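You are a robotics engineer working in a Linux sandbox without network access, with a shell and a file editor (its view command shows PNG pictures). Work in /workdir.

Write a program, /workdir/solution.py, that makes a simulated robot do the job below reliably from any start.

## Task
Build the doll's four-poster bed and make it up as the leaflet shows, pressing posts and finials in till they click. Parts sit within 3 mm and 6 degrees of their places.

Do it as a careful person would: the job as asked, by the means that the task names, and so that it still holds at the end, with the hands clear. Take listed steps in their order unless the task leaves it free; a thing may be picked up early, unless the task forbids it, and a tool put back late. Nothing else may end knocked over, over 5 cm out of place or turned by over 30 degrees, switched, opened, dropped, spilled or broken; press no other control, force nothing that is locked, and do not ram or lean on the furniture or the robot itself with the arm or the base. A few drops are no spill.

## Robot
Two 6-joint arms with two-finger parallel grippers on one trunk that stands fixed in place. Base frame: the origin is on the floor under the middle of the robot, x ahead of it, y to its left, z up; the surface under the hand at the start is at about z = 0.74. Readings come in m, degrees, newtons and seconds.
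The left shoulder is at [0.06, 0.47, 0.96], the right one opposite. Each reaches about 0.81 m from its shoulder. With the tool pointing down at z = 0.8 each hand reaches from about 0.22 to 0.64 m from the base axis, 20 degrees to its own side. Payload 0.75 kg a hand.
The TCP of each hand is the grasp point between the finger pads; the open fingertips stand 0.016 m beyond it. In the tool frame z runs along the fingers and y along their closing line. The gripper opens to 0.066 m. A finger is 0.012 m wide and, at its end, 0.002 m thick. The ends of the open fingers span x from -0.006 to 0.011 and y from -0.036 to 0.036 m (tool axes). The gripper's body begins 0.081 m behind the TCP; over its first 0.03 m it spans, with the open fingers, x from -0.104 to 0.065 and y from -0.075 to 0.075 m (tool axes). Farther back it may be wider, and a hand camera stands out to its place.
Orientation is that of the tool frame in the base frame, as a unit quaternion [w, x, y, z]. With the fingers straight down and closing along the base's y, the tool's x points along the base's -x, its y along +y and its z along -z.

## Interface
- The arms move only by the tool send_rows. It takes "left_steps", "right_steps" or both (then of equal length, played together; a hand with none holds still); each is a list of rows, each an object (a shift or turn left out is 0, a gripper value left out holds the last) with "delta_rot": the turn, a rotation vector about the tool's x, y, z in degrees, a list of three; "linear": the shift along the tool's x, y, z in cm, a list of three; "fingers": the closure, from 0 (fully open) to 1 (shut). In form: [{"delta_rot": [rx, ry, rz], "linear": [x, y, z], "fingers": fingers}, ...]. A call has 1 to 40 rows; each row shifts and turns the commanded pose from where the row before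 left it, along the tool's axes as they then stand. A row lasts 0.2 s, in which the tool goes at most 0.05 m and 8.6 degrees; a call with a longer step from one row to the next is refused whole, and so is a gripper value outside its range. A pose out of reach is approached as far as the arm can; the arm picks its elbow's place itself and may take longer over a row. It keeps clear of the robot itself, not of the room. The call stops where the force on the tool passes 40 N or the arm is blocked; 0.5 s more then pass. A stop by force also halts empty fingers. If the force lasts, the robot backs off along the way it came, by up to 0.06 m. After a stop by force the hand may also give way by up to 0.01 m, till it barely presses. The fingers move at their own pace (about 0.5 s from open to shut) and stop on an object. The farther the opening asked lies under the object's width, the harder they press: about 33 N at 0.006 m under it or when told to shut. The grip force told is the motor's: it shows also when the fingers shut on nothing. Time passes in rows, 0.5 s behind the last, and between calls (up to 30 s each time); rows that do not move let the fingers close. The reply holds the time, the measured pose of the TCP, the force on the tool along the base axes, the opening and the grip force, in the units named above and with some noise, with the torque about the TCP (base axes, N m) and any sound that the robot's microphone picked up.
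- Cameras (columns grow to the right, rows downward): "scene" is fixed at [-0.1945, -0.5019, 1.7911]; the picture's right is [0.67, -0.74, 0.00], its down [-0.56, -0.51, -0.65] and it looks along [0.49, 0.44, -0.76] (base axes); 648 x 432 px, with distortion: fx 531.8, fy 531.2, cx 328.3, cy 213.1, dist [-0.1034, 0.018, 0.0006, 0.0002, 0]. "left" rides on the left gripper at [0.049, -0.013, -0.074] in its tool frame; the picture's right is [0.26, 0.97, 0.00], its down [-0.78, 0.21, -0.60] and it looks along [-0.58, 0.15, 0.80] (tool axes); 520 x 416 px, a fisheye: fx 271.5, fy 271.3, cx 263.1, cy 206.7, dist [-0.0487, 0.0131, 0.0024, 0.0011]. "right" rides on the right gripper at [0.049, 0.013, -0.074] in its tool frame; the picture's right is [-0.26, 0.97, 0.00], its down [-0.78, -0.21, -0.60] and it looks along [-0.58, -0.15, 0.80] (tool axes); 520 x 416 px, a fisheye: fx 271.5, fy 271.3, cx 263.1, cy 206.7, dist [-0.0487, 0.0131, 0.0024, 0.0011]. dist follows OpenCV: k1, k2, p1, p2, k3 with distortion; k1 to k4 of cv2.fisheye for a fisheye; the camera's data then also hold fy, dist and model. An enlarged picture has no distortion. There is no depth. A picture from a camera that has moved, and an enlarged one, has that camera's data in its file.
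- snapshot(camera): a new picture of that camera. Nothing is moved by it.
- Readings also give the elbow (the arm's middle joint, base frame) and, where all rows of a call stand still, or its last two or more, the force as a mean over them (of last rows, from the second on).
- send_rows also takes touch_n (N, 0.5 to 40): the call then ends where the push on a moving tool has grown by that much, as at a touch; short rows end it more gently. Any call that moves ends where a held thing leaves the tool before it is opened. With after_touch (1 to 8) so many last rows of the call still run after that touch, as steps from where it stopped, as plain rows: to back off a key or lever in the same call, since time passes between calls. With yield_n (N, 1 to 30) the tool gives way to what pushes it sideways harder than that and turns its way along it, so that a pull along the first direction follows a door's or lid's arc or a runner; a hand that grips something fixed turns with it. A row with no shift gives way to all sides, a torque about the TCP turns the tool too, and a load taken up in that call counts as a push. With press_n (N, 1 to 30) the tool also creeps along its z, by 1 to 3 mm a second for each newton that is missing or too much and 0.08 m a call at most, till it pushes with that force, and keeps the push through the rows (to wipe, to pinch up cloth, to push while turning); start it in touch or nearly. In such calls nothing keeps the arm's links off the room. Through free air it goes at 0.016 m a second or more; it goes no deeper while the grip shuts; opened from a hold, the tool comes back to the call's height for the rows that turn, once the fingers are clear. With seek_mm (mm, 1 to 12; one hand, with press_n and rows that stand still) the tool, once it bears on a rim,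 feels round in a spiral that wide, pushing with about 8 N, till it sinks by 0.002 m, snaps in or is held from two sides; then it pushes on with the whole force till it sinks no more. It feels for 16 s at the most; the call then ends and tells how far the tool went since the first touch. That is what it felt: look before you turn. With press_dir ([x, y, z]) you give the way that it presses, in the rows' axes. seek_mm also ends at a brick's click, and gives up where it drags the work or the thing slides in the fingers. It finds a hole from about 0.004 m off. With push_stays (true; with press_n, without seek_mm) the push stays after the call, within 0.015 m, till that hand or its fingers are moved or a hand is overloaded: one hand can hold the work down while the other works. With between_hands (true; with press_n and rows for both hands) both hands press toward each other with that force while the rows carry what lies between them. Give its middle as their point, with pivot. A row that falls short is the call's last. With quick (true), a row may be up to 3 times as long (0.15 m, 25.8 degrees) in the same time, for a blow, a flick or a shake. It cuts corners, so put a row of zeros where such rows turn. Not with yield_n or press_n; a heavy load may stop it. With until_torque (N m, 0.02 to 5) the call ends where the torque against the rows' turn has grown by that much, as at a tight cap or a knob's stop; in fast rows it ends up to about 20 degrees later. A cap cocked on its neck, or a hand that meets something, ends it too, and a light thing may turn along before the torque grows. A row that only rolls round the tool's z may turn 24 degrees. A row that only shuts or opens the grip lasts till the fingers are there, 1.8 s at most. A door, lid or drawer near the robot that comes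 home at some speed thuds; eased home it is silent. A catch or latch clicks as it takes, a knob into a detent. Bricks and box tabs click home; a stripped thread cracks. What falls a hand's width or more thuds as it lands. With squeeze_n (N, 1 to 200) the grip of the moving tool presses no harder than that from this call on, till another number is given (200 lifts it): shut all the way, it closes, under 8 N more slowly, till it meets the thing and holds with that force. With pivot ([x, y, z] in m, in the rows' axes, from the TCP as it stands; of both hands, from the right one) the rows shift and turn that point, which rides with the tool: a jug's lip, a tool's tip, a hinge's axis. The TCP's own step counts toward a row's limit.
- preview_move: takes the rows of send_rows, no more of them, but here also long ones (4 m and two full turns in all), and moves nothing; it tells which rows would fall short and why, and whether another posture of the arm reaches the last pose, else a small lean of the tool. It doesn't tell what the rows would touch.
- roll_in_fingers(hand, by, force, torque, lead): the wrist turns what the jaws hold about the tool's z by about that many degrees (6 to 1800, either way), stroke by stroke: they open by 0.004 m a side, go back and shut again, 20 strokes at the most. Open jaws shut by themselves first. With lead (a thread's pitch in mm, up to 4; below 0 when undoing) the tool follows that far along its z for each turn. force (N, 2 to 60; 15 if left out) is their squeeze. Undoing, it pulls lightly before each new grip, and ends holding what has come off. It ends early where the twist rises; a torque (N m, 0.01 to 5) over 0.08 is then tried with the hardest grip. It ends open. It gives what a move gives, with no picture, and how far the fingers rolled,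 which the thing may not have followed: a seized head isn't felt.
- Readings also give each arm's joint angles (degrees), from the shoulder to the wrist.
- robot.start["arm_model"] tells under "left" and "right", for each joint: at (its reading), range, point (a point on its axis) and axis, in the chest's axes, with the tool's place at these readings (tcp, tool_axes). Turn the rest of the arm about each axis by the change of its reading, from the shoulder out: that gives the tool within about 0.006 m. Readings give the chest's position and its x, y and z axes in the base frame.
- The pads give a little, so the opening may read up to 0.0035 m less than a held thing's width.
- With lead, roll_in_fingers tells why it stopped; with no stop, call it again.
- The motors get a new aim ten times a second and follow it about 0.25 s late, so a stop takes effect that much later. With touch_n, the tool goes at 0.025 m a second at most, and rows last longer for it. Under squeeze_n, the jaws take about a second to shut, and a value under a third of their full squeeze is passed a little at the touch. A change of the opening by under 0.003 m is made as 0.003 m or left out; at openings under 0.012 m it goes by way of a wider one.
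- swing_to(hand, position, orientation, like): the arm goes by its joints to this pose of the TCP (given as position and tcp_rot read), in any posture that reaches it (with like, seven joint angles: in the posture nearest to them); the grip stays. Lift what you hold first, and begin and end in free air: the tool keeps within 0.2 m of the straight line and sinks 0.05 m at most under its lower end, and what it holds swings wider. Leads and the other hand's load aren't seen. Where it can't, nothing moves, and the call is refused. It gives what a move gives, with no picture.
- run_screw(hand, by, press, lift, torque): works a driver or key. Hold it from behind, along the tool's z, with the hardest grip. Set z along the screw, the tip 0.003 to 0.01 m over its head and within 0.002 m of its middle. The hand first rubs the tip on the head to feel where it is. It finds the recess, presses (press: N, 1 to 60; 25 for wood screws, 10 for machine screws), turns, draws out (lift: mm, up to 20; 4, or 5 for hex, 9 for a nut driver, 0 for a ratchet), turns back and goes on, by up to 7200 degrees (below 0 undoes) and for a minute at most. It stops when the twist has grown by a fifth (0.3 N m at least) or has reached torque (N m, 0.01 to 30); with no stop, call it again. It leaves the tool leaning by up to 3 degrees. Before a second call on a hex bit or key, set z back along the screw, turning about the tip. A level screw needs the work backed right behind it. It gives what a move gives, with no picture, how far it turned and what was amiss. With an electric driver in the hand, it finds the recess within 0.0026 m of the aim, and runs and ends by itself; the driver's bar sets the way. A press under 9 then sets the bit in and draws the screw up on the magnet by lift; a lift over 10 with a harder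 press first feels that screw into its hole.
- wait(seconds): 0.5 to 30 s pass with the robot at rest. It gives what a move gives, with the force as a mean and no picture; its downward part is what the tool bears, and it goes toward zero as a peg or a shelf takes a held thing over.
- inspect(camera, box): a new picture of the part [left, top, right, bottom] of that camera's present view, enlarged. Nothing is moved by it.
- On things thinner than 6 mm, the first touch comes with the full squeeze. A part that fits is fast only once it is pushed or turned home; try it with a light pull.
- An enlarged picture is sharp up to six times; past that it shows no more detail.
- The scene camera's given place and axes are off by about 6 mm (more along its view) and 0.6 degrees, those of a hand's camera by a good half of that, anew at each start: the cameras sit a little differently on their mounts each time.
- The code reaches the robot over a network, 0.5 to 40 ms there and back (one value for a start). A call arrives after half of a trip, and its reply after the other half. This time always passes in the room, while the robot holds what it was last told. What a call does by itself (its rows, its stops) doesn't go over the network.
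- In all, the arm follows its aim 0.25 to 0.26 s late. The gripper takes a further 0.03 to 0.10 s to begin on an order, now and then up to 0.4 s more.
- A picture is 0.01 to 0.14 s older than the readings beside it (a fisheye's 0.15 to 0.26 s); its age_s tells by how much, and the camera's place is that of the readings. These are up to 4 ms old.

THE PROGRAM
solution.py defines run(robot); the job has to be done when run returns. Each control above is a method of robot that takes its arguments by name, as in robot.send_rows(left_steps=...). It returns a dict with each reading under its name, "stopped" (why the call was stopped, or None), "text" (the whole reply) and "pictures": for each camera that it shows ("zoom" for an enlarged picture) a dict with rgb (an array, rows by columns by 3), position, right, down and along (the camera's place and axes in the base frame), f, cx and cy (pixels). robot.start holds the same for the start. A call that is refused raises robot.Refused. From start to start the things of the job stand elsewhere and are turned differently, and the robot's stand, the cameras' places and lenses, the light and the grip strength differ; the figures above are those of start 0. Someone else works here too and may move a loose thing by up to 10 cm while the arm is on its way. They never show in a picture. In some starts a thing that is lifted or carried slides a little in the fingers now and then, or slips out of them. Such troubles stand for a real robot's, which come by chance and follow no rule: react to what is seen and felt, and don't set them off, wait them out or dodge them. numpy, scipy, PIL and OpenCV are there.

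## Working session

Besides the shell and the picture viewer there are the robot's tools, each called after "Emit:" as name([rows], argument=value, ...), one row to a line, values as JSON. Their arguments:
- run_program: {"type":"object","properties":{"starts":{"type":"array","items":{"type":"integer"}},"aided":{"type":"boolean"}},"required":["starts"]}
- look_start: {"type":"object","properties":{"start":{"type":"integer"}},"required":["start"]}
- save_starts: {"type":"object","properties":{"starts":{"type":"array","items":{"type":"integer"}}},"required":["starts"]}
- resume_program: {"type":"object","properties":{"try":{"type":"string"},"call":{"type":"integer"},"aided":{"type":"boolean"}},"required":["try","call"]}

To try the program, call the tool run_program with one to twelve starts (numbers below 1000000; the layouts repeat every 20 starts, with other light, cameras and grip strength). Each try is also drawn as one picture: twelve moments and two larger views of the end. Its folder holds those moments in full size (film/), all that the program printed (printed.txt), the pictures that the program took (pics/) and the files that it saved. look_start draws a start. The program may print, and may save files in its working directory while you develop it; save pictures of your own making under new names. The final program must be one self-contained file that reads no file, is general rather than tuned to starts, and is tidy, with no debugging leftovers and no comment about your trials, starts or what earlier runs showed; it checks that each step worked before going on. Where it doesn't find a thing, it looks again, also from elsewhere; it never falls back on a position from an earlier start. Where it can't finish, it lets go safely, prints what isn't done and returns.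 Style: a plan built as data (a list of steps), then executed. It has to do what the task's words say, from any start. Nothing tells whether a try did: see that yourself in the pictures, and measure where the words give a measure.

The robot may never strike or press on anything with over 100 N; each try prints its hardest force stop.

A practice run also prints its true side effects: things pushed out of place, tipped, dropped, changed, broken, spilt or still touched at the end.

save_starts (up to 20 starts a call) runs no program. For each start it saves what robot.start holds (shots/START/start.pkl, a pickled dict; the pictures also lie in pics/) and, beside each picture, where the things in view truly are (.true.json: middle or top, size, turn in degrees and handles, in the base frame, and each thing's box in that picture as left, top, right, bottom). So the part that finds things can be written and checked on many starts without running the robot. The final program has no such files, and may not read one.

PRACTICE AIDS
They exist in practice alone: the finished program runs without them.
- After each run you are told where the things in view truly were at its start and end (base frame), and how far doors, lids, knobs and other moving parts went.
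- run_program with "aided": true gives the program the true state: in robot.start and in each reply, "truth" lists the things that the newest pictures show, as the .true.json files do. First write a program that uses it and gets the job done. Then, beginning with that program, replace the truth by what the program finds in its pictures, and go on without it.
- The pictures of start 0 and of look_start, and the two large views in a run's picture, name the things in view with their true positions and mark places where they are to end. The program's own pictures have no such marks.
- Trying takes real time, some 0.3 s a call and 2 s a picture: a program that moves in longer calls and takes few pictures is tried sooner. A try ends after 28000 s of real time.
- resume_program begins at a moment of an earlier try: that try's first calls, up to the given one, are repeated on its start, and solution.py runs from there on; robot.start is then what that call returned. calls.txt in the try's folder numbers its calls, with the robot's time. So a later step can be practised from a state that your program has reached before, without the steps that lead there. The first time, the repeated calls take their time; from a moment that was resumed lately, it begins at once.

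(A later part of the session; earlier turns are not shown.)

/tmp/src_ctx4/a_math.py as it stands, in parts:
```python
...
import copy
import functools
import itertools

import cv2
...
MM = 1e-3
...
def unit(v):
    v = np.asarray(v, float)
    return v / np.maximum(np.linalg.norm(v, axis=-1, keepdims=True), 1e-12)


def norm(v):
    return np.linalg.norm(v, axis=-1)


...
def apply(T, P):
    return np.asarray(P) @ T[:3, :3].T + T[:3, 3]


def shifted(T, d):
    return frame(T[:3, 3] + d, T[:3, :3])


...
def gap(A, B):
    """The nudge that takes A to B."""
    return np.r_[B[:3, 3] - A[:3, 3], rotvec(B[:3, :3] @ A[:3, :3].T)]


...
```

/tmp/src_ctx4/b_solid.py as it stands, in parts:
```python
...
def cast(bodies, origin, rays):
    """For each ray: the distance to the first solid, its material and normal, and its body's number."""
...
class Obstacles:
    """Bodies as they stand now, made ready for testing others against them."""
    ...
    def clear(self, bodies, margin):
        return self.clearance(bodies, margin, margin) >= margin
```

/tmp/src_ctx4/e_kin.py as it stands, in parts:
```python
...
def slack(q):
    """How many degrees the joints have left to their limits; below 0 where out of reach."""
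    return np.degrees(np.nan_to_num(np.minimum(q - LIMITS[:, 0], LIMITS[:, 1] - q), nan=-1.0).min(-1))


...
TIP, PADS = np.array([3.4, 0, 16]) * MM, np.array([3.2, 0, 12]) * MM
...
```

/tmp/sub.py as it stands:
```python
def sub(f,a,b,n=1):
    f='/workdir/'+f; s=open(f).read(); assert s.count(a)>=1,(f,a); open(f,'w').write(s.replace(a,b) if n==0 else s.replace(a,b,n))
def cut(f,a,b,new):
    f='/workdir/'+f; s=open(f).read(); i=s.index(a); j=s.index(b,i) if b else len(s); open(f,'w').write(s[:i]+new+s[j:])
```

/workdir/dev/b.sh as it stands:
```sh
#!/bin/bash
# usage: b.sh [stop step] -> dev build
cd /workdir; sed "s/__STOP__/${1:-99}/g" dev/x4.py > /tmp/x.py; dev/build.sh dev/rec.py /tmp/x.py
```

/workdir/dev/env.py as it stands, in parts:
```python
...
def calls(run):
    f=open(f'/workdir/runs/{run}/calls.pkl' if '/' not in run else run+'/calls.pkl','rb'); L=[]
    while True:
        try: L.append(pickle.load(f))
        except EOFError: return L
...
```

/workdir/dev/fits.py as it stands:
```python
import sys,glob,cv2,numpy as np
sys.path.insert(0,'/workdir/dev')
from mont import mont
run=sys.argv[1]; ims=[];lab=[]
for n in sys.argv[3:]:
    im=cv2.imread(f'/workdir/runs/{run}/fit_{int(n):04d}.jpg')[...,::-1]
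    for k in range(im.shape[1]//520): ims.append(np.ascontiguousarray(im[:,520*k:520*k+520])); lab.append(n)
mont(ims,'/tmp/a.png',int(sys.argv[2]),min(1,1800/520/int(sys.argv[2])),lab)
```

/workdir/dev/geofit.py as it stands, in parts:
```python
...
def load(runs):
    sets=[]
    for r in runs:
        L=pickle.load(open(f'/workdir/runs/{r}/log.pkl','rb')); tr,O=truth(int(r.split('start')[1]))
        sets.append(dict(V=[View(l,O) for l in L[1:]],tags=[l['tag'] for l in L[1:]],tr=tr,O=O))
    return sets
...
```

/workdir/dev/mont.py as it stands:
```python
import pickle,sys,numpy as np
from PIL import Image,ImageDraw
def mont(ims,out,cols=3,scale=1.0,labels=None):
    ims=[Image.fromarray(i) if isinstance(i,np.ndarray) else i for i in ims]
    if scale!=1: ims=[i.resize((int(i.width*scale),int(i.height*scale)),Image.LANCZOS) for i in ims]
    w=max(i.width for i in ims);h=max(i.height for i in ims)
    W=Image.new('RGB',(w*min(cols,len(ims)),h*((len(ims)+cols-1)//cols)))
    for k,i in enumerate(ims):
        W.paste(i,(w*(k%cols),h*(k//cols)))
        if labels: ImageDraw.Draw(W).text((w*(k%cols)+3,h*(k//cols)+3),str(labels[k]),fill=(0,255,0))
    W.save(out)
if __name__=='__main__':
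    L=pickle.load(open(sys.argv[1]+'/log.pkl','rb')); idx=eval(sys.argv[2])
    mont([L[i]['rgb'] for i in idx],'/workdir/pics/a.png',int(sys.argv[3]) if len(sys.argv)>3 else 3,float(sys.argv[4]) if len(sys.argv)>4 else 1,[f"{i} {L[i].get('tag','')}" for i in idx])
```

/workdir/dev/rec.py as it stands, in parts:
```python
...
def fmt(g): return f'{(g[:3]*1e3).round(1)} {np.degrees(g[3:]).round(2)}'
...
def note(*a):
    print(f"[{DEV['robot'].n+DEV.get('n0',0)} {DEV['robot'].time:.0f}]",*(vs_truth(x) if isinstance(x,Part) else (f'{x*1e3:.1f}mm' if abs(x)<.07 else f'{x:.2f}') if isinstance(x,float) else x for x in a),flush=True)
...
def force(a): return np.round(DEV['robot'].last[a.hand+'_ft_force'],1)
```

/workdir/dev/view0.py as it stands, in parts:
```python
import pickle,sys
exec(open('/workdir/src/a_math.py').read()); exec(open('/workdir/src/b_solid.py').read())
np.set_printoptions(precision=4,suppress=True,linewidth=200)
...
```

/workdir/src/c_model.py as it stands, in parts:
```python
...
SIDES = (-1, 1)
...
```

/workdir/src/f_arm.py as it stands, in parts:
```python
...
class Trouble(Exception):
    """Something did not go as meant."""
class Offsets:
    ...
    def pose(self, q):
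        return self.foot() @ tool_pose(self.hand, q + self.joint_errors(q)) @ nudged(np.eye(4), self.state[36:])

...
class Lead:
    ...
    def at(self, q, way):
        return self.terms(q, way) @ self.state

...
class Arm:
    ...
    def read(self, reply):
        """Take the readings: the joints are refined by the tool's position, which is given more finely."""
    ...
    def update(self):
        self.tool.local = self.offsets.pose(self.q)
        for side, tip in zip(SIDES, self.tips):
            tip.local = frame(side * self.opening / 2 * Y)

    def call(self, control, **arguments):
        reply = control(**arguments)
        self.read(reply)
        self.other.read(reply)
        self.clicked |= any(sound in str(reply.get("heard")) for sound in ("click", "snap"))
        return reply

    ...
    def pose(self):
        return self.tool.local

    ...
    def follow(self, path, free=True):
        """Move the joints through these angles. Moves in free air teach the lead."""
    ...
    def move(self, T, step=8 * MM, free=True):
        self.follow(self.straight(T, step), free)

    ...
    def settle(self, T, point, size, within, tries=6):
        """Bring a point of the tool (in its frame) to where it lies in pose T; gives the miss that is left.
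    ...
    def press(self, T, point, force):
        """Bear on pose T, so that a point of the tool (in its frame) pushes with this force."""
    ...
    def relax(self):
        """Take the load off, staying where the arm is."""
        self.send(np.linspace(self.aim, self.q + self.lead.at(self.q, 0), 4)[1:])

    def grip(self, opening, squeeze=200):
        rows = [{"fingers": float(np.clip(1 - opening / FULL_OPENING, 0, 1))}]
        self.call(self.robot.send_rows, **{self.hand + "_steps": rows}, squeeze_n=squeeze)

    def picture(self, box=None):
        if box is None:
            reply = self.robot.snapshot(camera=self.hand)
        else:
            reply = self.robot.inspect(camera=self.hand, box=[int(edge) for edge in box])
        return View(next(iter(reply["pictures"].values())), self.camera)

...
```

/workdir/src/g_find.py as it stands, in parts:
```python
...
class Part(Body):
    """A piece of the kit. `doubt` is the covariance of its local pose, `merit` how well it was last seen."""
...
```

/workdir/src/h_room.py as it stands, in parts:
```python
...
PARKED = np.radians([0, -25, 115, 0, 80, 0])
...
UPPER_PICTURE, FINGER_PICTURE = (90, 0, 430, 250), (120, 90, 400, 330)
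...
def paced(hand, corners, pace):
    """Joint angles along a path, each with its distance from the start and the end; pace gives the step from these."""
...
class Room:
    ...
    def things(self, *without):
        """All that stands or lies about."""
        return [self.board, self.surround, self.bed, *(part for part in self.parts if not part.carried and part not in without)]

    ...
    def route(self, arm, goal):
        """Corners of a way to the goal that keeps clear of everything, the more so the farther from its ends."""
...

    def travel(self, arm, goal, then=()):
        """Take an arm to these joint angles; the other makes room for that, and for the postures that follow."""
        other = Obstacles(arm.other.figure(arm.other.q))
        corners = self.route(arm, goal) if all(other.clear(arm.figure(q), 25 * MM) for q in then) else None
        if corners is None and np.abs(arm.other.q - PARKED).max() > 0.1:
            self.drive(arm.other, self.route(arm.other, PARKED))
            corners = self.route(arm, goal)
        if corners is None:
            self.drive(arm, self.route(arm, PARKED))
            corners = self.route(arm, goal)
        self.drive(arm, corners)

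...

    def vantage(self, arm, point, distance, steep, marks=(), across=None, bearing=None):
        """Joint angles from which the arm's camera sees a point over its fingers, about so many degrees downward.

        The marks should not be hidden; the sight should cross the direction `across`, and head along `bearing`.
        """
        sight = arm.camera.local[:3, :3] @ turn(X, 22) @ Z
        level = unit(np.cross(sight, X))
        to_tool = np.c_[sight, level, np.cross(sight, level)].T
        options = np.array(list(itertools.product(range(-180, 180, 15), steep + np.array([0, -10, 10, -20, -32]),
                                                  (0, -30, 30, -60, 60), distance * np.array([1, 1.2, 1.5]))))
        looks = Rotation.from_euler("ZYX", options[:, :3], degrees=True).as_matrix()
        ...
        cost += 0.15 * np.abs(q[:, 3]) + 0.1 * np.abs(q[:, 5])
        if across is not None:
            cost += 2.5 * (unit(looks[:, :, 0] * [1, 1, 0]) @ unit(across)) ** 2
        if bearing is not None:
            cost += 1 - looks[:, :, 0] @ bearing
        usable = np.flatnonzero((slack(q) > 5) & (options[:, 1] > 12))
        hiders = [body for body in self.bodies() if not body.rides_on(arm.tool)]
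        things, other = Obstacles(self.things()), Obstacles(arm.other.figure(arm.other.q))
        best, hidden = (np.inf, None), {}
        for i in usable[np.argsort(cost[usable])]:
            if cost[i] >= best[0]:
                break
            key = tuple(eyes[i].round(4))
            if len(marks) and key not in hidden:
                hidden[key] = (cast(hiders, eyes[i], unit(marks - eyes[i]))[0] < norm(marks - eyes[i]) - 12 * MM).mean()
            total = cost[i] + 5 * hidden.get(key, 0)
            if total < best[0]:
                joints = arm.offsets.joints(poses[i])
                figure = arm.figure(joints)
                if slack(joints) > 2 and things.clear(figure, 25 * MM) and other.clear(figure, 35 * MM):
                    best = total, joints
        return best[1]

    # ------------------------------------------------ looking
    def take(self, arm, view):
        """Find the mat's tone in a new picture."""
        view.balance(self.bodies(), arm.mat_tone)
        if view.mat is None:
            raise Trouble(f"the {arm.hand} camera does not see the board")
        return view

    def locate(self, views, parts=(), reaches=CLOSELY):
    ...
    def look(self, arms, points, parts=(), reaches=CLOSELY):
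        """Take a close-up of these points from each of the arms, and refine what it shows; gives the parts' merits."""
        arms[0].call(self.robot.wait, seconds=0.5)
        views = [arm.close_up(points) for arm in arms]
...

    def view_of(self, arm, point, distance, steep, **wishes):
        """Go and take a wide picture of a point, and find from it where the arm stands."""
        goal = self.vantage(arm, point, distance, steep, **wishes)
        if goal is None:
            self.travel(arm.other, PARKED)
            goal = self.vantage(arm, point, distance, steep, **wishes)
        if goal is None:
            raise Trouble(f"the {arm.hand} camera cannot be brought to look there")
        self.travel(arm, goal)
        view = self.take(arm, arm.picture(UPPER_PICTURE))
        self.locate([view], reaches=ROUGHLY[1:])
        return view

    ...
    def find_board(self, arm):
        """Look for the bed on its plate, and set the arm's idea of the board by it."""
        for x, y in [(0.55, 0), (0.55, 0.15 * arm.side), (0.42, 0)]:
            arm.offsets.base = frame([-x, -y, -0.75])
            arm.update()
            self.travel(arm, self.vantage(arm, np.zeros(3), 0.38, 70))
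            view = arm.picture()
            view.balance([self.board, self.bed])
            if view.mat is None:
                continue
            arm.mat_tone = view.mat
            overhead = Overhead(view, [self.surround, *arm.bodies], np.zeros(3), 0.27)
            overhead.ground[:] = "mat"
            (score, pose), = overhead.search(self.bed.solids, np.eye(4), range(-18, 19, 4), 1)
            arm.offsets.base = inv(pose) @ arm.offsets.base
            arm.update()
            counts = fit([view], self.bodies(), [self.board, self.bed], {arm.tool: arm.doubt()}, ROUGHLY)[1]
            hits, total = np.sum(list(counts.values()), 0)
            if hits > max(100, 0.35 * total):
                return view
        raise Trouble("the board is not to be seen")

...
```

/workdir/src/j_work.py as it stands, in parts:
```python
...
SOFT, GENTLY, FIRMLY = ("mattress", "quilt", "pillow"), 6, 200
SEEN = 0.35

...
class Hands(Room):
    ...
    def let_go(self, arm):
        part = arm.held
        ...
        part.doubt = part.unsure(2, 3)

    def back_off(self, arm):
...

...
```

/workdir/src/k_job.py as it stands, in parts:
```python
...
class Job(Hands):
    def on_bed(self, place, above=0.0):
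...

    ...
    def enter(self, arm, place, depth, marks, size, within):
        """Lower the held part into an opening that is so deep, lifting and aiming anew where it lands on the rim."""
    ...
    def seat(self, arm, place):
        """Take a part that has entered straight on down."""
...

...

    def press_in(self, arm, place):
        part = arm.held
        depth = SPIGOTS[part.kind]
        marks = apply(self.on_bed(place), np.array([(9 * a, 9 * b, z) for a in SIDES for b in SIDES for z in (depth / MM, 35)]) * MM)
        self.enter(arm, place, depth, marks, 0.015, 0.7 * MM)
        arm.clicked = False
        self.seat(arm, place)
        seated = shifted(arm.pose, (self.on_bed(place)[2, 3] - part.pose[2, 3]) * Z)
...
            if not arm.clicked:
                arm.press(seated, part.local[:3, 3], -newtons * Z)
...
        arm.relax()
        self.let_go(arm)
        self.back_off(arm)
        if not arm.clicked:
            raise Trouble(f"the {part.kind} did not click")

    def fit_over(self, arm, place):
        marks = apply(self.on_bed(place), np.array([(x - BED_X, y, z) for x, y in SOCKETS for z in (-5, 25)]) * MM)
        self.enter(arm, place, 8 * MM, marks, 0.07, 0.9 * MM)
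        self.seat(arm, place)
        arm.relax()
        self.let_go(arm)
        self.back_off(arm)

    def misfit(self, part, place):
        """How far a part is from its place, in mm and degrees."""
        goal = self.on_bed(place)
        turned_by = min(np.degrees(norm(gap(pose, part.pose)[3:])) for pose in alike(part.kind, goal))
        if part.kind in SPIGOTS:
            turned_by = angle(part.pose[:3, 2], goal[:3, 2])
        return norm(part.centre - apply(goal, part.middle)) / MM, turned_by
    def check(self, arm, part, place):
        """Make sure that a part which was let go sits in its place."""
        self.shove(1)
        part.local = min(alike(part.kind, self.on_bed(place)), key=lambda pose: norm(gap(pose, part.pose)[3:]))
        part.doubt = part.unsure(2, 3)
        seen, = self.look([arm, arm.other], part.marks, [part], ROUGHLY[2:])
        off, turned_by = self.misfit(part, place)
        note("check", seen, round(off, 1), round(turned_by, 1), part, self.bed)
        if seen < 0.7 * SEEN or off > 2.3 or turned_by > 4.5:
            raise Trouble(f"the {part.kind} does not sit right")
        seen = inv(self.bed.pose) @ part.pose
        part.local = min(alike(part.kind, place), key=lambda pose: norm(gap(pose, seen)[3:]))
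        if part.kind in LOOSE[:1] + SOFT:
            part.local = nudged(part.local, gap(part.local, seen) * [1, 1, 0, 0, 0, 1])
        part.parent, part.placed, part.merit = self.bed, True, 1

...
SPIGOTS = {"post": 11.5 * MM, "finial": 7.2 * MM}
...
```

Emit:
resume_program(try="026_start41", call=331, aided=true)

```text
start 41: the program crashed; ended at 864 s after 197 calls; force stops 0; side effects: bed post3 is still touched; picture: runs/027_start41/film.png
truly, at the start (base frame, m): linen trundle middle [0.334, 0.065, 0.758], turned 4.0 degrees; headboard middle [0.34, 0.205, 0.777], turned -90.0 degrees; footboard middle [0.34, -0.165, 0.766], turned -90.0 degrees; striped mattress middle [0.449, 0.213, 0.758], turned -5.0 degrees; patchwork quilt middle [0.573, 0.326, 0.753], turned -23.0 degrees; bed pillow middle [0.283, 0.302, 0.753], turned -65.0 degrees; canopy frame middle [0.44, -0.21, 0.757], turned -90.0 degrees; bed post middle [0.545, -0.145, 0.808], turned -90.0 degrees; bed post middle [0.545, -0.203, 0.808], turned -90.0 degrees; bed post middle [0.545, -0.261, 0.808], turned -90.0 degrees; bed post middle [0.545, -0.319, 0.808], turned -90.0 degrees; brass finial middle [0.56, 0.161, 0.755], turned 71.0 degrees; brass finial middle [0.278, 0.154, 0.746], turned 175.0 degrees; brass finial middle [0.367, -0.296, 0.755], turned 178.0 degrees; brass finial middle [0.363, -0.258, 0.755], turned -26.0 degrees; grey project board middle [0.45, 0.02, 0.751], turned -90.0 degrees
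truly, at the end (base frame, m): linen trundle middle [0.514, 0.02, 0.776], turned -90.0 degrees; headboard middle [0.526, 0.09, 0.815], turned -180.0 degrees; footboard middle [0.527, -0.048, 0.804], turned 0.0 degrees; striped mattress middle [0.526, 0.02, 0.797], turned 89.0 degrees; patchwork quilt middle [0.524, 0.003, 0.81], turned -89.0 degrees; bed pillow middle [0.526, 0.064, 0.812], turned 91.0 degrees; canopy frame middle [0.44, -0.21, 0.757], turned -90.0 degrees; bed post middle [0.562, -0.048, 0.847], turned -77.0 degrees; bed post middle [0.562, 0.088, 0.847], turned -25.0 degrees; bed post middle [0.49, -0.048, 0.847], turned -60.0 degrees; bed post middle [0.343, -0.47, 1.037], turned -27.0 degrees; brass finial middle [0.562, 0.161, 0.755], turned -17.0 degrees; brass finial middle [0.278, 0.154, 0.746], turned 175.0 degrees; brass finial middle [0.367, -0.292, 0.755], turned 88.0 degrees; brass finial middle [0.365, -0.255, 0.755], turned 63.0 degrees; bed frame middle [0.505, 0.02, 0.774], turned -90.0 degrees
] post@[ 40.2 -67.7 104. ] yaw-15.0 tilt0.5 (true [ 40 -68 104] 30 0) bed@[54.5 -0.3 25. ] yaw0.3 tilt0.0 (true [55  0 25] 0 0)
[492 779] brought [0.6 0.  3.4] [-0.01 -0.16 -0.  ] [0.5 0.6 2.1]
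[493 781] pressed 6 [0.3 0.5 1.6] [ 0.14 -0.14  0.16] [0.6 0.2 7. ] 9.1mm post@[ 41.1 -67.   98.9] yaw-14.8 tilt0.8 (true [ 40 -67  99] 30 0)
  [163 782.8] heard: snap
[494 783] pressed 10 [-0.1 -0.2  0.9] [ 0.4  -0.23 -0.11] [ 1.5  2.1 10.3] 9.1mm post@[ 40.7 -67.6  98.1] yaw-15.1 tilt1.1 (true [ 40 -68  98] 30 0)
[500 788] check 0.71 1.00 0.40 post@[ 40.2 -67.5  97.5] yaw-14.7 tilt0.4 (true [ 40 -68  98] 30 0) bed@[53.8 -0.  25. ] yaw0.6 tilt0.0 (true [55  0 25] 0 0)
DUMP 09_post call 500
[506 803] examined 0.78 post@[  94.8 -338.4   59.1] yaw0.0 tilt0.1 (true [  95 -339   59] 0 0)
[506 803] plan right 0.65 True 50 50
[510 810] seen 0.29 post@[  94.8 -338.8   59.1] yaw105.1 tilt0.2 (true [  95 -339   59] 0 0)
[513 813] seen 0.26 post@[  94.9 -338.9   59.2] yaw105.0 tilt0.2 (true [  95 -339   59] 0 0)
[515 816] gripped 0.6mm 9.5mm 10.0mm
[518 819] in hand 0.26 post@[  93.9 -338.4   86. ] yaw105.1 tilt1.8 (true [  95 -339   84] 0 1) bed@[53.9  0.  25. ] yaw0.6 tilt0.0 (true [55  0 25] 0 0)
[528 864] in hand 0.0mm post@[-109.3 -489.8  288.9] yaw176.3 tilt56.8 (true [-107 -490  288] 63 57) bed@[54.2  0.1 25. ] yaw0.4 tilt0.0 (true [55  0 25] 0 0)
Traceback (most recent call last):
  File "solution.py", line 1903, in run
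    if done<=k<STOP: R.do(step); dump(R,f'{k+1:02d}_{step.kind}')
                     ~~~~^^^^^^
  File "solution.py", line 1800, in do
    step.how(self, arm, ending)
    ~~~~~~~~^^^^^^^^^^^^^^^^^^^
  File "solution.py", line 1751, in press_in
    self.enter(arm, place, depth, marks, 0.015, 0.7 * MM)
    ~~~~~~~~~~^^^^^^^^^^^^^^^^^^^^^^^^^^^^^^^^^^^^^^^^^^^
  File "solution.py", line 1682, in enter
    self.approach(arm, place, depth, marks)
    ~~~~~~~~~~~~~^^^^^^^^^^^^^^^^^^^^^^^^^^
  File "solution.py", line 1677, in approach
    self.look_in_hand([arm, arm.other], np.r_[marks, marks + 12 * MM * Z])
    ~~~~~~~~~~~~~~~~~^^^^^^^^^^^^^^^^^^^^^^^^^^^^^^^^^^^^^^^^^^^^^^^^^^^^^
  File "solution.py", line 1598, in look_in_hand
    raise Trouble(f"the {part.kind} has slid in the fingers")
<run_path>.Trouble: the post has slid in the fingers
```

```bash
cd /workdir; cut -c1-230 runs/027_start41/printed.txt | grep -v '^  File\|^    ' | head -70;  python3 dev/fits.py 027_start41 4 510 513 518 500
```

```text
resuming /workdir/runs/026_start41/state_06_quilt.pkl 0.101
[338 546] examined 0.78 post@[  94.9 -165.3   59.5] yaw0.1 tilt0.2 (true [  95 -165   59] 0 0)
[338 546] plan right 0.61 True 50 50
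[343 563] seen 0.55 post@[  94.8 -165.    60.2] yaw-14.8 tilt0.4 (true [  95 -165   59] 0 0)
[346 566] seen 0.59 post@[  94.7 -165.    60.5] yaw-15.0 tilt0.5 (true [  95 -165   59] 0 0)
[348 568] gripped 0.5mm 9.3mm 10.0mm
[351 571] in hand 0.65 post@[  95.1 -165.8   82.3] yaw-13.8 tilt1.6 (true [  95 -166   81] 0 1) bed@[54.7 -0.1 25. ] yaw0.2 tilt0.0 (true [55  0 25] 0 0)
[357 583] in hand 0.87 post@[113.2 -67.2 121.2] yaw-0.8 tilt0.3 (true [113 -67 121] 13 0) bed@[54.8 -0.1 25. ] yaw0.2 tilt0.0 (true [55  0 25] 0 0)
[358 585] brought [-1.1 -0.1 -3.8] [-0.13  0.11  0.15] [ 2.2  5.2 -1.2]
[367 592] align 0.72 [ 0.5 -0.7 -2.3] [-0.27 -0.62  0.08] changed [0.9 0.3 0.2] [-0.06 -0.43 -0.21] post@[112.  -68.3 108.4] yaw0.3 tilt0.7 (true [112 -68 109] 15 1) bed@[54.9 -0.1 25. ] yaw0.2 tilt0.0 (true [55  0 25] 0 0)
[376 600] align 0.77 [ 0.5 -0.5  0.7] [-0.73 -1.18  1.15] changed [-0.  -0.1  0.4] [-0.14 -0.06  0.08] post@[111.4 -67.6 111.4] yaw1.3 tilt1.4 (true [111 -68 111] 16 1) bed@[54.9 -0.  25. ] yaw0.2 tilt0.0 (true [55  0 25] 0 0)
[380 606] settled 0.4mm [-0.   0.3  1.7] [ 0.39 -0.75  0.27]
[381 608] brought [ 0.3 -1.1  0.8] [-0.02 -0.33  0.1 ] [-2.6 -1.8  0.6]
[384 609] entered? 0.73 [ 0.2 -0.2 -4.7] [ 0.71  0.02 -0.21] post@[112.3 -68.7 104. ] yaw-0.1 tilt0.7 (true [112 -69 104] 14 1) bed@[54.9  0.1 25. ] yaw0.1 tilt0.0 (true [55  0 25] 0 0)
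[385 612] brought [1.4 2.5 3.1] [ 0.43 -0.43  0.45] [-0.2  0.2  0.5]
[386 614] pressed 6 [ 0.1 -0.   1.3] [ 0.15  0.01 -0.12] [-0.5  0.8  4.5] 9.3mm post@[113.4 -66.6  98.6] yaw0.3 tilt1.3 (true [113 -67  99] 14 1)
[387 615] pressed 10 [0.2 0.3 1.3] [ 0.22 -0.11 -0.04] [-1.3 -0.1  8.4] 9.3mm post@[113.5 -66.2  98.5] yaw0.3 tilt1.5 (true [113 -67  99] 14 1)
[388 617] pressed 13 [0.1 0.4 1.2] [ 0.28 -0.1  -0.1 ] [-0.1  0.2 11.9] 9.3mm post@[113.4 -66.1  98.4] yaw0.3 tilt1.5 (true [113 -67  98] 14 1)
  [58 618.8] heard: snap
[389 619] pressed 16 [-0.3  0.5 -0.1] [0.37 0.01 0.04] [ 0.6  2.  13.5] 9.3mm post@[113.  -66.   97.1] yaw0.4 tilt1.6 (true [113 -67  98] 14 1)
[395 624] check 0.74 0.60 0.10 post@[112.1 -67.5  97.8] yaw0.2 tilt0.1 (true [112 -67  98] 14 0) bed@[54.9  0.1 25. ] yaw0.1 tilt0.0 (true [55  0 25] 0 0)
DUMP 07_post call 395
[401 637] examined 0.76 post@[  95.  -222.9   59.1] yaw0.2 tilt0.1 (true [  95 -223   59] 0 0)
[401 637] plan right 1.88 True 60 60
[405 646] seen 0.40 post@[  94.9 -222.9   59.3] yaw-30.0 tilt0.0 (true [  95 -223   59] 0 0)
[408 648] seen 0.36 post@[  94.4 -222.8   59.9] yaw-30.1 tilt0.3 (true [  95 -223   59] 0 0)
[410 651] gripped 0.8mm 9.3mm 10.0mm
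[413 654] in hand 0.67 post@[  94.  -223.    85.7] yaw-29.0 tilt0.8 (true [  95 -223   84] 0 1) bed@[54.9  0.2 25. ] yaw0.1 tilt0.0 (true [55  0 25] 0 0)
[420 672] in hand 0.76 post@[113.2  70.6 121.4] yaw29.9 tilt1.1 (true [114  70 121] 61 1) bed@[54.9  0.3 25. ] yaw0.1 tilt0.0 (true [55  0 25] 0 0)
[421 674] brought [-0.1 -0.2 -1.2] [ 0.3  -0.07  0.08] [0.4 0.6 0.3]
[424 676] align 0.44 [-0.  -0.5 -0.9] [-0.13 -0.1  -0.63] changed [ 0.  -0.3 -0.7] [-0.43 -0.03 -0.72] post@[111.5  68.  109.8] yaw29.5 tilt0.2 (true [112  68 109] 61 1) bed@[54.8  0.2 25. ] yaw0.1 tilt0.0 (true [55  0 25] 0 0)
[424 676] settled 0.5mm [-0.  -0.5  1.1] [-0.13 -0.1  -0.63]
[425 678] brought [2.2 1.1 5.9] [ 0.3  -0.7  -0.01] [-2.  -1.   4.9]
[426 679] brought [-0.2  0.4 -1.7] [-0.04  0.31  0.12] [-1.1 -0.9 -1.3]
[426 679] settled 0.5mm [-0.2  0.4  0.8] [-0.04  0.31  0.12]
[427 681] brought [-0.3  0.5  0.6] [-0.14 -0.12  0.07] [ 1.1 -0.4  0.6]
[430 682] entered? 0.64 [-0.6  0.5 -5.9] [-0.25  0.11  0.38] post@[111.2  69.1 102.9] yaw30.5 tilt0.3 (true [112  69 102] 62 0) bed@[54.8  0.3 25. ] yaw0.1 tilt0.0 (true [55  0 25] 0 0)
[431 685] brought [ 0.7 -0.   3.4] [-0.01 -0.32  0.02] [-0.1  0.1  3.1]
[432 686] pressed 6 [0.  0.  1.7] [ 0.4  -0.23  0.01] [0.2 1.1 6.2] 9.3mm post@[111.7  69.3  99. ] yaw30.5 tilt0.5 (true [112  69  99] 62 0)
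[433 688] pressed 10 [-0.3  0.   1.5] [0.42 0.06 0.18] [-0.8 -0.8 10.7] 9.3mm post@[111.2  69.3  98.8] yaw30.7 tilt0.2 (true [112  69  99] 63 0)
[434 690] pressed 13 [ 0.2 -1.2  1.2] [ 0.21 -0.11 -0.15] [ 0.1  0.1 11.2] 9.3mm post@[111.8  68.   98.5] yaw30.3 tilt0.3 (true [112  68  99] 62 1)
[435 692] pressed 16 [ 0.  -0.8  1. ] [ 0.29  0.26 -0.27] [-1.8 -2.8 14.9] 9.3mm post@[111.4  68.4  98.2] yaw30.2 tilt0.1 (true [112  68  99] 62 0)
[436 694] pressed 19 [ 0.7 -0.7  0.7] [ 0.22  0.05 -0.26] [-1.2 -3.3 17.7] 9.3mm post@[112.2  68.4  98. ] yaw30.2 tilt0.2 (true [112  68  99] 62 1)
[437 696] pressed 23 [-1.1 -1.7 -5.1] [-0.05  0.58 -0.24] [-1.  -1.6 18.4] 9.5mm post@[110.1  67.3  92.1] yaw30.3 tilt0.5 (true [111  67  98] 63 2)
  [107 698.7] heard: snap
[438 699] pressed 28 [ -2.6  -1.5 -11.4] [-0.3   1.06  0.08] [ 3.1  2.9 21.4] 9.6mm post@[108.4  67.4  85.7] yaw30.6 tilt1.0 (true [110  68  98] 64 2)
[444 704] check 0.71 0.70 0.20 post@[111.5  68.4  97.9] yaw30.0 tilt0.1 (true [112  68  98] 65 0) bed@[54.8  0.5 25. ] yaw0.1 tilt0.0 (true [55  0 25] 0 0)
DUMP 08_post call 444
[450 721] examined 0.77 post@[  93.9 -280.8   60.2] yaw-0.0 tilt0.2 (true [  95 -281   59] 0 0)
[450 721] plan right 0.56 True 50 50
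[455 733] seen 0.44 post@[  94.2 -280.5   60.9] yaw-45.3 tilt0.4 (true [  95 -281   59] 0 0)
[458 736] seen 0.51 post@[  94.  -280.5   61.4] yaw-45.4 tilt0.6 (true [  95 -281   59] 0 0)
[460 739] gripped 0.6mm 9.1mm 10.0mm
[463 741] in hand 0.58 post@[  92.6 -281.    84.3] yaw-44.4 tilt0.8 (true [  94 -281   82] 0 0) bed@[54.8  0.5 25. ] yaw0.1 tilt0.0 (true [55  0 25] 0 0)
[469 754] in hand 0.72 post@[ 42.1 -67.4 118.1] yaw-15.4 tilt0.2 (true [ 42 -67 118] 29 0) bed@[54.9 -0.2 25. ] yaw0.0 tilt0.0 (true [55  0 25] 0 0)
[470 757] brought [0.  1.1 2.3] [ 0.1  -0.25 -0.23] [1.4 2.2 0.2]
[477 762] align 0.54 [ 0.7  0.3 -0.2] [-0.26 -0.37 -0.67] changed [ 1.   0.4 -0.1] [ 0.06 -0.31 -0.16] post@[ 40.1 -67.7 110.5] yaw-15.6 tilt0.4 (true [ 40 -68 110] 29 1) bed@[54.7 -0.2 25. ] yaw0.1 tilt0.0 (true [55  0 25] 0 0)
[485 769] align 0.49 [0.2 0.1 0.8] [-0.53 -0.05 -0.7 ] changed [ 0.2 -0.1 -0.1] [-0.05  0.07 -0.06] post@[ 39.8 -67.6 111.5] yaw-15.6 tilt0.5 (true [ 40 -68 111] 29 1) bed@[54.5 -0.2 25. ] yaw0.1 tilt0.0 (true [55  0 25] 0 0)
[485 769] settled 0.6mm [0.2 0.1 2.8] [-0.53 -0.05 -0.7 ]
[486 772] brought [0.7 0.8 2.6] [ 0.07 -0.17 -0.21] [ 1.7  3.8 -0.9]
[487 773] brought [ 0.4 -0.1  0.1] [ 0.11 -0.2  -0.07] [ 1.5  4.2 -1.2]
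[487 773] settled 0.6mm [ 0.4 -0.1  2.6] [ 0.11 -0.2  -0.07]
[488 775] brought [0.4 1.3 0.9] [ 0.43 -0.19 -0.16] [-0.5  0.5  1.7]
[491 776] entered? 0.52 [ 0.8  1.  -4.7] [ 0.3  -0.43 -0.27] post@[ 40.2 -67.7 104. ] yaw-15.0 tilt0.5 (true [ 40 -68 104] 30 0) bed@[54.5 -0.3 25. ] yaw0.3 tilt0.0 (true [55  0 25] 0 0)
[492 779] brought [0.6 0.  3.4] [-0.01 -0.16 -0.  ] [0.5 0.6 2.1]
[493 781] pressed 6 [0.3 0.5 1.6] [ 0.14 -0.14  0.16] [0.6 0.2 7. ] 9.1mm post@[ 41.1 -67.   98.9] yaw-14.8 tilt0.8 (true [ 40 -67  99] 30 0)
  [163 782.8] heard: snap
[494 783] pressed 10 [-0.1 -0.2  0.9] [ 0.4  -0.23 -0.11] [ 1.5  2.1 10.3] 9.1mm post@[ 40.7 -67.6  98.1] yaw-15.1 tilt1.1 (true [ 40 -68  98] 30 0)
[500 788] check 0.71 1.00 0.40 post@[ 40.2 -67.5  97.5] yaw-14.7 tilt0.4 (true [ 40 -68  98] 30 0) bed@[53.8 -0.  25. ] yaw0.6 tilt0.0 (true [55  0 25] 0 0)
DUMP 09_post call 500
```

View /tmp/a.png

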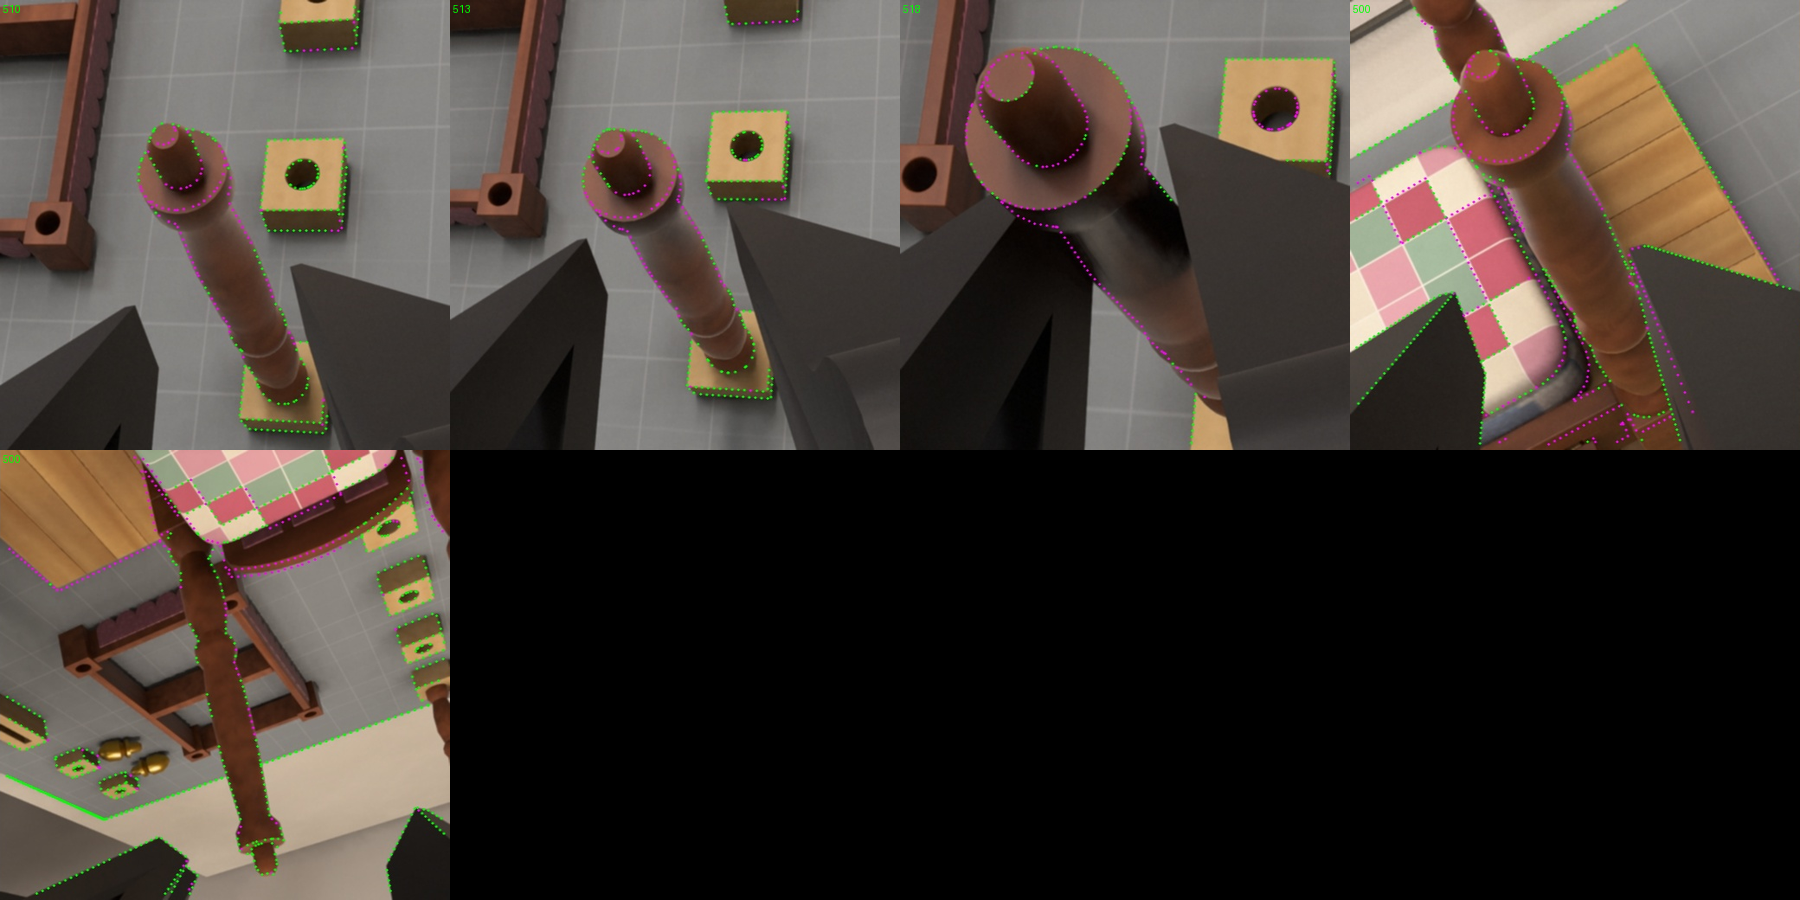

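```bash
cd /workdir; export OMP_NUM_THREADS=1 OPENBLAS_NUM_THREADS=1; cat > dev/at.py <<'E'
# offline: room state of a dump, with both arms at the readings of a later call.  usage: exec(open('dev/at.py').read()); R=room_at(run,tag,call)
exec(open('/workdir/dev/env.py').read())
def room_at(run,tag,call=None,src=None):
    D=pickle.load(open(f'/workdir/runs/{src or run}/state_{tag}.pkl','rb'))
    class F: start=D['start']
    R=Job(F); R.parts=[Part(d['kind']) for d in D['parts']]
    for p,d in zip(R.parts,D['parts']): p.__dict__.update(d); p.parent=R.bed if p.placed else None
    if 'bed' in D: R.bed.local,R.bed.doubt=D['bed']
    L=calls(run); n0=int(round(first_call(run)))
    for a,d in zip(R.arms,D['arms']):
        a.offsets.__dict__.update(d['o']); a.lead.__dict__.update(d['l']); a.camera.local=d['cam']; a.mat_tone=d['tone']; a.aim=d['aim']
        k=(call or D['n'])-n0
        while 'left_position' not in L[k][2]: k-=1
        a.read(L[k][2])
    R.L,R.n0=L,n0
    return R
def first_call(run): return len(open(f'/workdir/runs/{run}/calls.txt').read().strip().split('\n'))-(len(calls(run))-1)
E
python3 - <<'E'
exec(open('/workdir/dev/at.py').read())
L=calls('027_start41'); n0=first_call('027_start41'); print(n0)
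for k in range(516-n0,len(L)):
    n,a,r=L[k]
    print(k+n0,n,[(x,len(a[x])) for x in a if 'steps' in x],r.get('left_joint angles'),r.get('right_joint angles'))
E
```

```text
331
516 send_rows [('right_steps', 5)] [29.9, 42.3, 0.0, 59.5, 42.8, 66.5, -118.9] [-0.7, 44.9, 0.0, 72.4, 48.3, 81.8, 55.5]
517 wait [] [29.9, 42.3, 0.0, 59.5, 42.8, 66.5, -118.9] [-0.7, 44.9, 0.0, 72.4, 48.3, 81.8, 55.5]
518 inspect [] None None
519 send_rows [('left_steps', 27)] [0.2, -25.1, 0.0, 115.2, -0.1, 79.9, 0.1] [-0.7, 44.7, 0.0, 72.2, 48.3, 81.9, 55.5]
520 send_rows [('right_steps', 40)] [0.1, -25.3, 0.0, 115.4, -0.2, 79.9, 0.1] [44.2, 37.2, 0.0, 45.0, -4.1, 69.0, -100.2]
521 send_rows [('right_steps', 24)] [0.1, -25.3, 0.0, 115.5, -0.2, 79.9, 0.2] [58.6, 49.3, 0.0, 55.2, -35.4, 34.9, -133.3]
522 send_rows [('right_steps', 40)] [0.0, -25.4, 0.0, 115.6, -0.2, 79.9, 0.2] [2.7, -22.0, 0.0, 112.3, -1.3, 78.0, -6.2]
523 send_rows [('right_steps', 5)] [0.0, -25.4, 0.0, 115.6, -0.2, 79.9, 0.2] [0.5, -25.1, 0.0, 114.9, 0.0, 79.8, 0.0]
524 send_rows [('left_steps', 21)] [25.9, 27.0, 0.0, 121.2, 127.5, 37.2, -87.0] [0.4, -25.2, 0.0, 115.0, 0.0, 79.9, 0.0]
525 inspect [] None None
526 wait [] [25.9, 27.1, 0.0, 121.2, 127.5, 37.2, -87.0] [0.4, -25.2, 0.0, 115.1, 0.0, 79.9, 0.0]
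527 inspect [] None None
528 inspect [] None None
```

```bash
cd /workdir; python3 - <<'E'
exec(open('/tmp/sub.py').read())
cut('src/h_room.py','    def travel(','    def vantage(','''    def clearings(self, arm):
        """Chances to find a way: as things stand, and after the other arm, if it is free, and this one have been parked."""
        yield
        for mover in (arm.other, arm):
            if (mover is arm or not mover.held) and np.abs(mover.q - PARKED).max() > 0.1:
                corners = self.route(mover, PARKED)
                if corners:
                    self.drive(mover, corners)
                    yield

    def travel(self, arm, goal, then=()):
        """Take an arm to these joint angles; the other makes room for that, and for the postures that follow."""
        for _ in self.clearings(arm):
            other = Obstacles(arm.other.figure(arm.other.q))
            corners = all(other.clear(arm.figure(q), 25 * MM) for q in then) and self.route(arm, goal)
            if corners:
                return self.drive(arm, corners)
        raise Trouble(f"the {arm.hand} arm has no free way")

    def drive(self, arm, corners):
        stops = paced(arm.hand, corners, lambda gone, left: np.clip(0.5 * min(gone + 0.01, left), 8 * MM, 46 * MM))
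        arm.follow([q for q, _, _ in stops] or corners[-1:])

''')
sub('src/h_room.py','''    def vantage(self, arm, point, distance, steep, marks=(), across=None, bearing=None):
        """Joint angles from which the arm's camera sees a point over its fingers, about so many degrees downward.
''','''    def vantages(self, arm, point, distance, steep, marks=(), across=None, bearing=None):
        """Joint angles from which the arm's camera sees a point over its fingers, about so many degrees downward, best first.
''')
cut('src/h_room.py','        best, hidden = (np.inf, None), {}','    # ------------------------------------------------ looking','''        queue, hidden, given = [(cost[i], False, i) for i in usable], {}, []
        heapq.heapify(queue)
        while queue:
            total, final, i = heapq.heappop(queue)
            if not final:
                key = tuple(eyes[i].round(4))
                if len(marks) and key not in hidden:
                    hidden[key] = (cast(hiders, eyes[i], unit(marks - eyes[i]))[0] < norm(marks - eyes[i]) - 12 * MM).mean()
                heapq.heappush(queue, (total + 5 * hidden.get(key, 0), True, i))
            elif all(np.abs(q[i] - q[j]).max() > 0.5 for j in given):
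                joints = arm.offsets.joints(poses[i])
                figure = arm.figure(joints)
                if slack(joints) > 2 and things.clear(figure, 25 * MM) and other.clear(figure, 35 * MM):
                    given.append(i)
                    yield joints

    def aim_camera(self, arm, point, distance, steep, **wishes):
        for _ in self.clearings(arm):
            for goal in itertools.islice(self.vantages(arm, point, distance, steep, **wishes), 5):
                corners = self.route(arm, goal)
                if corners:
                    return self.drive(arm, corners)
        raise Trouble(f"the {arm.hand} camera cannot be brought to look there")

''')
cut('src/h_room.py','        goal = self.vantage(arm, point, distance, steep, **wishes)','        view = self.take(arm, arm.picture(UPPER_PICTURE))','''        self.aim_camera(arm, point, distance, steep, **wishes)
''')
sub('src/h_room.py','self.travel(arm, self.vantage(arm, np.zeros(3), 0.38, 70))','self.aim_camera(arm, np.zeros(3), 0.38, 70)')
sub('src/a_math.py','import functools\n','import functools\nimport heapq\n')
sub('src/j_work.py','seen < 0.7 * SEEN','seen < GLIMPSED',0)
sub('src/k_job.py','seen < 0.7 * SEEN','seen < GLIMPSED',0)
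sub('src/j_work.py','SEEN = 0.35','SEEN, GLIMPSED = 0.35, 0.15')
cut('src/k_job.py','    def press_in(','    def fit_over(','''    def press_in(self, arm, place):
        part = arm.held
        depth = SPIGOTS[part.kind]
        marks = apply(self.on_bed(place), np.array([(9 * a, 9 * b, z) for a in SIDES for b in SIDES for z in (depth / MM, 35)]) * MM)
        self.enter(arm, place, depth, marks, 0.015, 0.7 * MM)
        arm.clicked = False
        self.seat(arm, place)
        seated = shifted(arm.pose, (self.on_bed(place)[2, 3] - part.pose[2, 3]) * Z)
        point = part.local[:3, 3]
        if part.kind == "post":
            self.let_go(arm)
            tips = TIP + np.outer(SIDES, 4.9 * MM * X)
            point = tips[apply(arm.pose, tips)[:, 2].argmin()] - 1.5 * MM * Z
            seated = shifted(arm.pose, apply(self.on_bed(place), 109.5 * MM * Z) - apply(arm.pose, point))
            arm.move(shifted(seated, 4 * MM * Z), free=False)
            miss = arm.settle(shifted(seated, 3.5 * MM * Z), point, 0.015, 0.8 * MM)
            arm.grip(0)
            note("capped", miss, arm.opening, *self.look([arm, arm.other], part.marks, [part]), part)
        for newtons in (6, 10, 13, 16, 19, 23, 28, 34):
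            if not arm.clicked:
                arm.press(seated, point, -newtons * Z)
                note("pressed", newtons, fmt(gap(seated, arm.pose)), force(arm), arm.opening, part)
        arm.relax()
        if arm.held:
            self.let_go(arm)
        else:
            arm.grip(0.02)
        self.back_off(arm)
        if not arm.clicked:
            raise Trouble(f"the {part.kind} did not click")

''')
E
dev/b.sh
```

```text
1925 solution.py
```

Emit:
resume_program(try="027_start41", call=500, aided=true)

```text
start 41: the program crashed; ended at 1142 s after 222 calls; force stops 0; side effects: none; picture: runs/028_start41/film.png
truly, at the start (base frame, m): linen trundle middle [0.334, 0.065, 0.758], turned 4.0 degrees; headboard middle [0.34, 0.205, 0.777], turned -90.0 degrees; footboard middle [0.34, -0.165, 0.766], turned -90.0 degrees; striped mattress middle [0.449, 0.213, 0.758], turned -5.0 degrees; patchwork quilt middle [0.573, 0.326, 0.753], turned -23.0 degrees; bed pillow middle [0.283, 0.302, 0.753], turned -65.0 degrees; canopy frame middle [0.44, -0.21, 0.757], turned -90.0 degrees; bed post middle [0.545, -0.145, 0.808], turned -90.0 degrees; bed post middle [0.545, -0.203, 0.808], turned -90.0 degrees; bed post middle [0.545, -0.261, 0.808], turned -90.0 degrees; bed post middle [0.545, -0.319, 0.808], turned -90.0 degrees; brass finial middle [0.56, 0.161, 0.755], turned 71.0 degrees; brass finial middle [0.278, 0.154, 0.746], turned 175.0 degrees; brass finial middle [0.367, -0.296, 0.755], turned 178.0 degrees; brass finial middle [0.363, -0.258, 0.755], turned -26.0 degrees; grey project board middle [0.45, 0.02, 0.751], turned -90.0 degrees
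truly, at the end (base frame, m): linen trundle middle [0.514, 0.02, 0.776], turned -90.0 degrees; headboard middle [0.526, 0.09, 0.815], turned -180.0 degrees; footboard middle [0.527, -0.048, 0.804], turned 0.0 degrees; striped mattress middle [0.526, 0.02, 0.797], turned 89.0 degrees; patchwork quilt middle [0.524, 0.003, 0.81], turned -89.0 degrees; bed pillow middle [0.525, 0.064, 0.812], turned 91.0 degrees; canopy frame middle [0.526, 0.02, 0.907], turned -90.0 degrees; bed post middle [0.562, -0.047, 0.847], turned -76.0 degrees; bed post middle [0.561, 0.088, 0.848], turned -37.0 degrees; bed post middle [0.49, -0.048, 0.848], turned -56.0 degrees; bed post middle [0.49, 0.088, 0.847], turned -162.0 degrees; brass finial middle [0.562, 0.161, 0.755], turned -17.0 degrees; brass finial middle [0.278, 0.154, 0.746], turned 175.0 degrees; brass finial middle [0.562, -0.048, 0.92], turned -140.0 degrees; brass finial middle [0.562, 0.088, 0.921], turned -126.0 degrees; bed frame middle [0.505, 0.02, 0.774], turned -90.0 degrees
rue [112  68 173] -36 1)
[712 1120] pressed 13 [-0.3 -1.  -1. ] [-0.07  0.24 -0.29] [-0.3  0.3  8.4] 10.4mm finial@[112.1  66.8 169.9] yaw30.0 tilt0.2 (true [112  67 173] -36 1)
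[713 1122] pressed 16 [-0.5 -0.8 -3.7] [-0.22  0.23 -0.14] [-2.2 -2.6 13.3] 10.4mm finial@[111.9  67.  167.1] yaw30.1 tilt0.3 (true [112  67 173] -36 1)
  [214 1124.3] heard: snap
[714 1124] pressed 19 [-1.8 -0.6 -4.6] [-0.35  0.53 -0.04] [ 0.7  0.9 14. ] 10.4mm finial@[110.6  67.2 166.2] yaw30.2 tilt0.6 (true [110  68 172] -36 0)
[720 1130] check 0.90 0.20 1.10 finial@[112.5  67.  170.9] yaw30.1 tilt1.1 (true [112  68 172] -36 1) bed@[55.  -0.8 25. ] yaw-0.2 tilt0.0 (true [55  0 25] 0 0)
DUMP 13_finial call 720
  [221 1140.8] left hand out of reach, approached as far as the arm can: row 29 (row 29: the arm would meet the robot's body; short by 0.007 m and 0.0 degrees)
Traceback (most recent call last):
  File "solution.py", line 1925, in run
    if done<=k<STOP: R.do(step); dump(R,f'{k+1:02d}_{step.kind}')
                     ~~~~^^^^^^
  File "solution.py", line 1821, in do
    arm, ending = self.fetch(part, step.place)
                  ~~~~~~~~~~^^^^^^^^^^^^^^^^^^
  File "solution.py", line 1644, in fetch
    self.find(part)
    ~~~~~~~~~^^^^^^
  File "solution.py", line 1569, in find
    self.examine(part)
    ~~~~~~~~~~~~^^^^^^
  File "solution.py", line 1554, in examine
    self.view_of(arm, centre, 0.16 + 0.7 * norm(marks - centre).max(), 48, marks=marks, across=across)
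    ~~~~~~~~~~~~^^^^^^^^^^^^^^^^^^^^^^^^^^^^^^^^^^^^^^^^^^^^^^^^^^^^^^^^^^^^^^^^^^^^^^^^^^^^^^^^^^^^^^
  File "solution.py", line 1256, in view_of
    self.aim_camera(arm, point, distance, steep, **wishes)
    ~~~~~~~~~~~~~~~^^^^^^^^^^^^^^^^^^^^^^^^^^^^^^^^^^^^^^^
  File "solution.py", line 1216, in aim_camera
    return self.drive(arm, corners)
           ~~~~~~~~~~^^^^^^^^^^^^^^
  File "solution.py", line 1168, in drive
    arm.follow([q for q, _, _ in stops] or corners[-1:])
    ~~~~~~~~~~^^^^^^^^^^^^^^^^^^^^^^^^^^^^^^^^^^^^^^^^^^
  File "solution.py", line 824, in follow
    self.send(aims)
    ~~~~~~~~~^^^^^^
  File "solution.py", line 815, in send
    raise Trouble(f"the {self.hand} arm stopped: {reply['stopped'] or 'out of reach'}")
<run_path>.Trouble: the left arm stopped: out of reach
```

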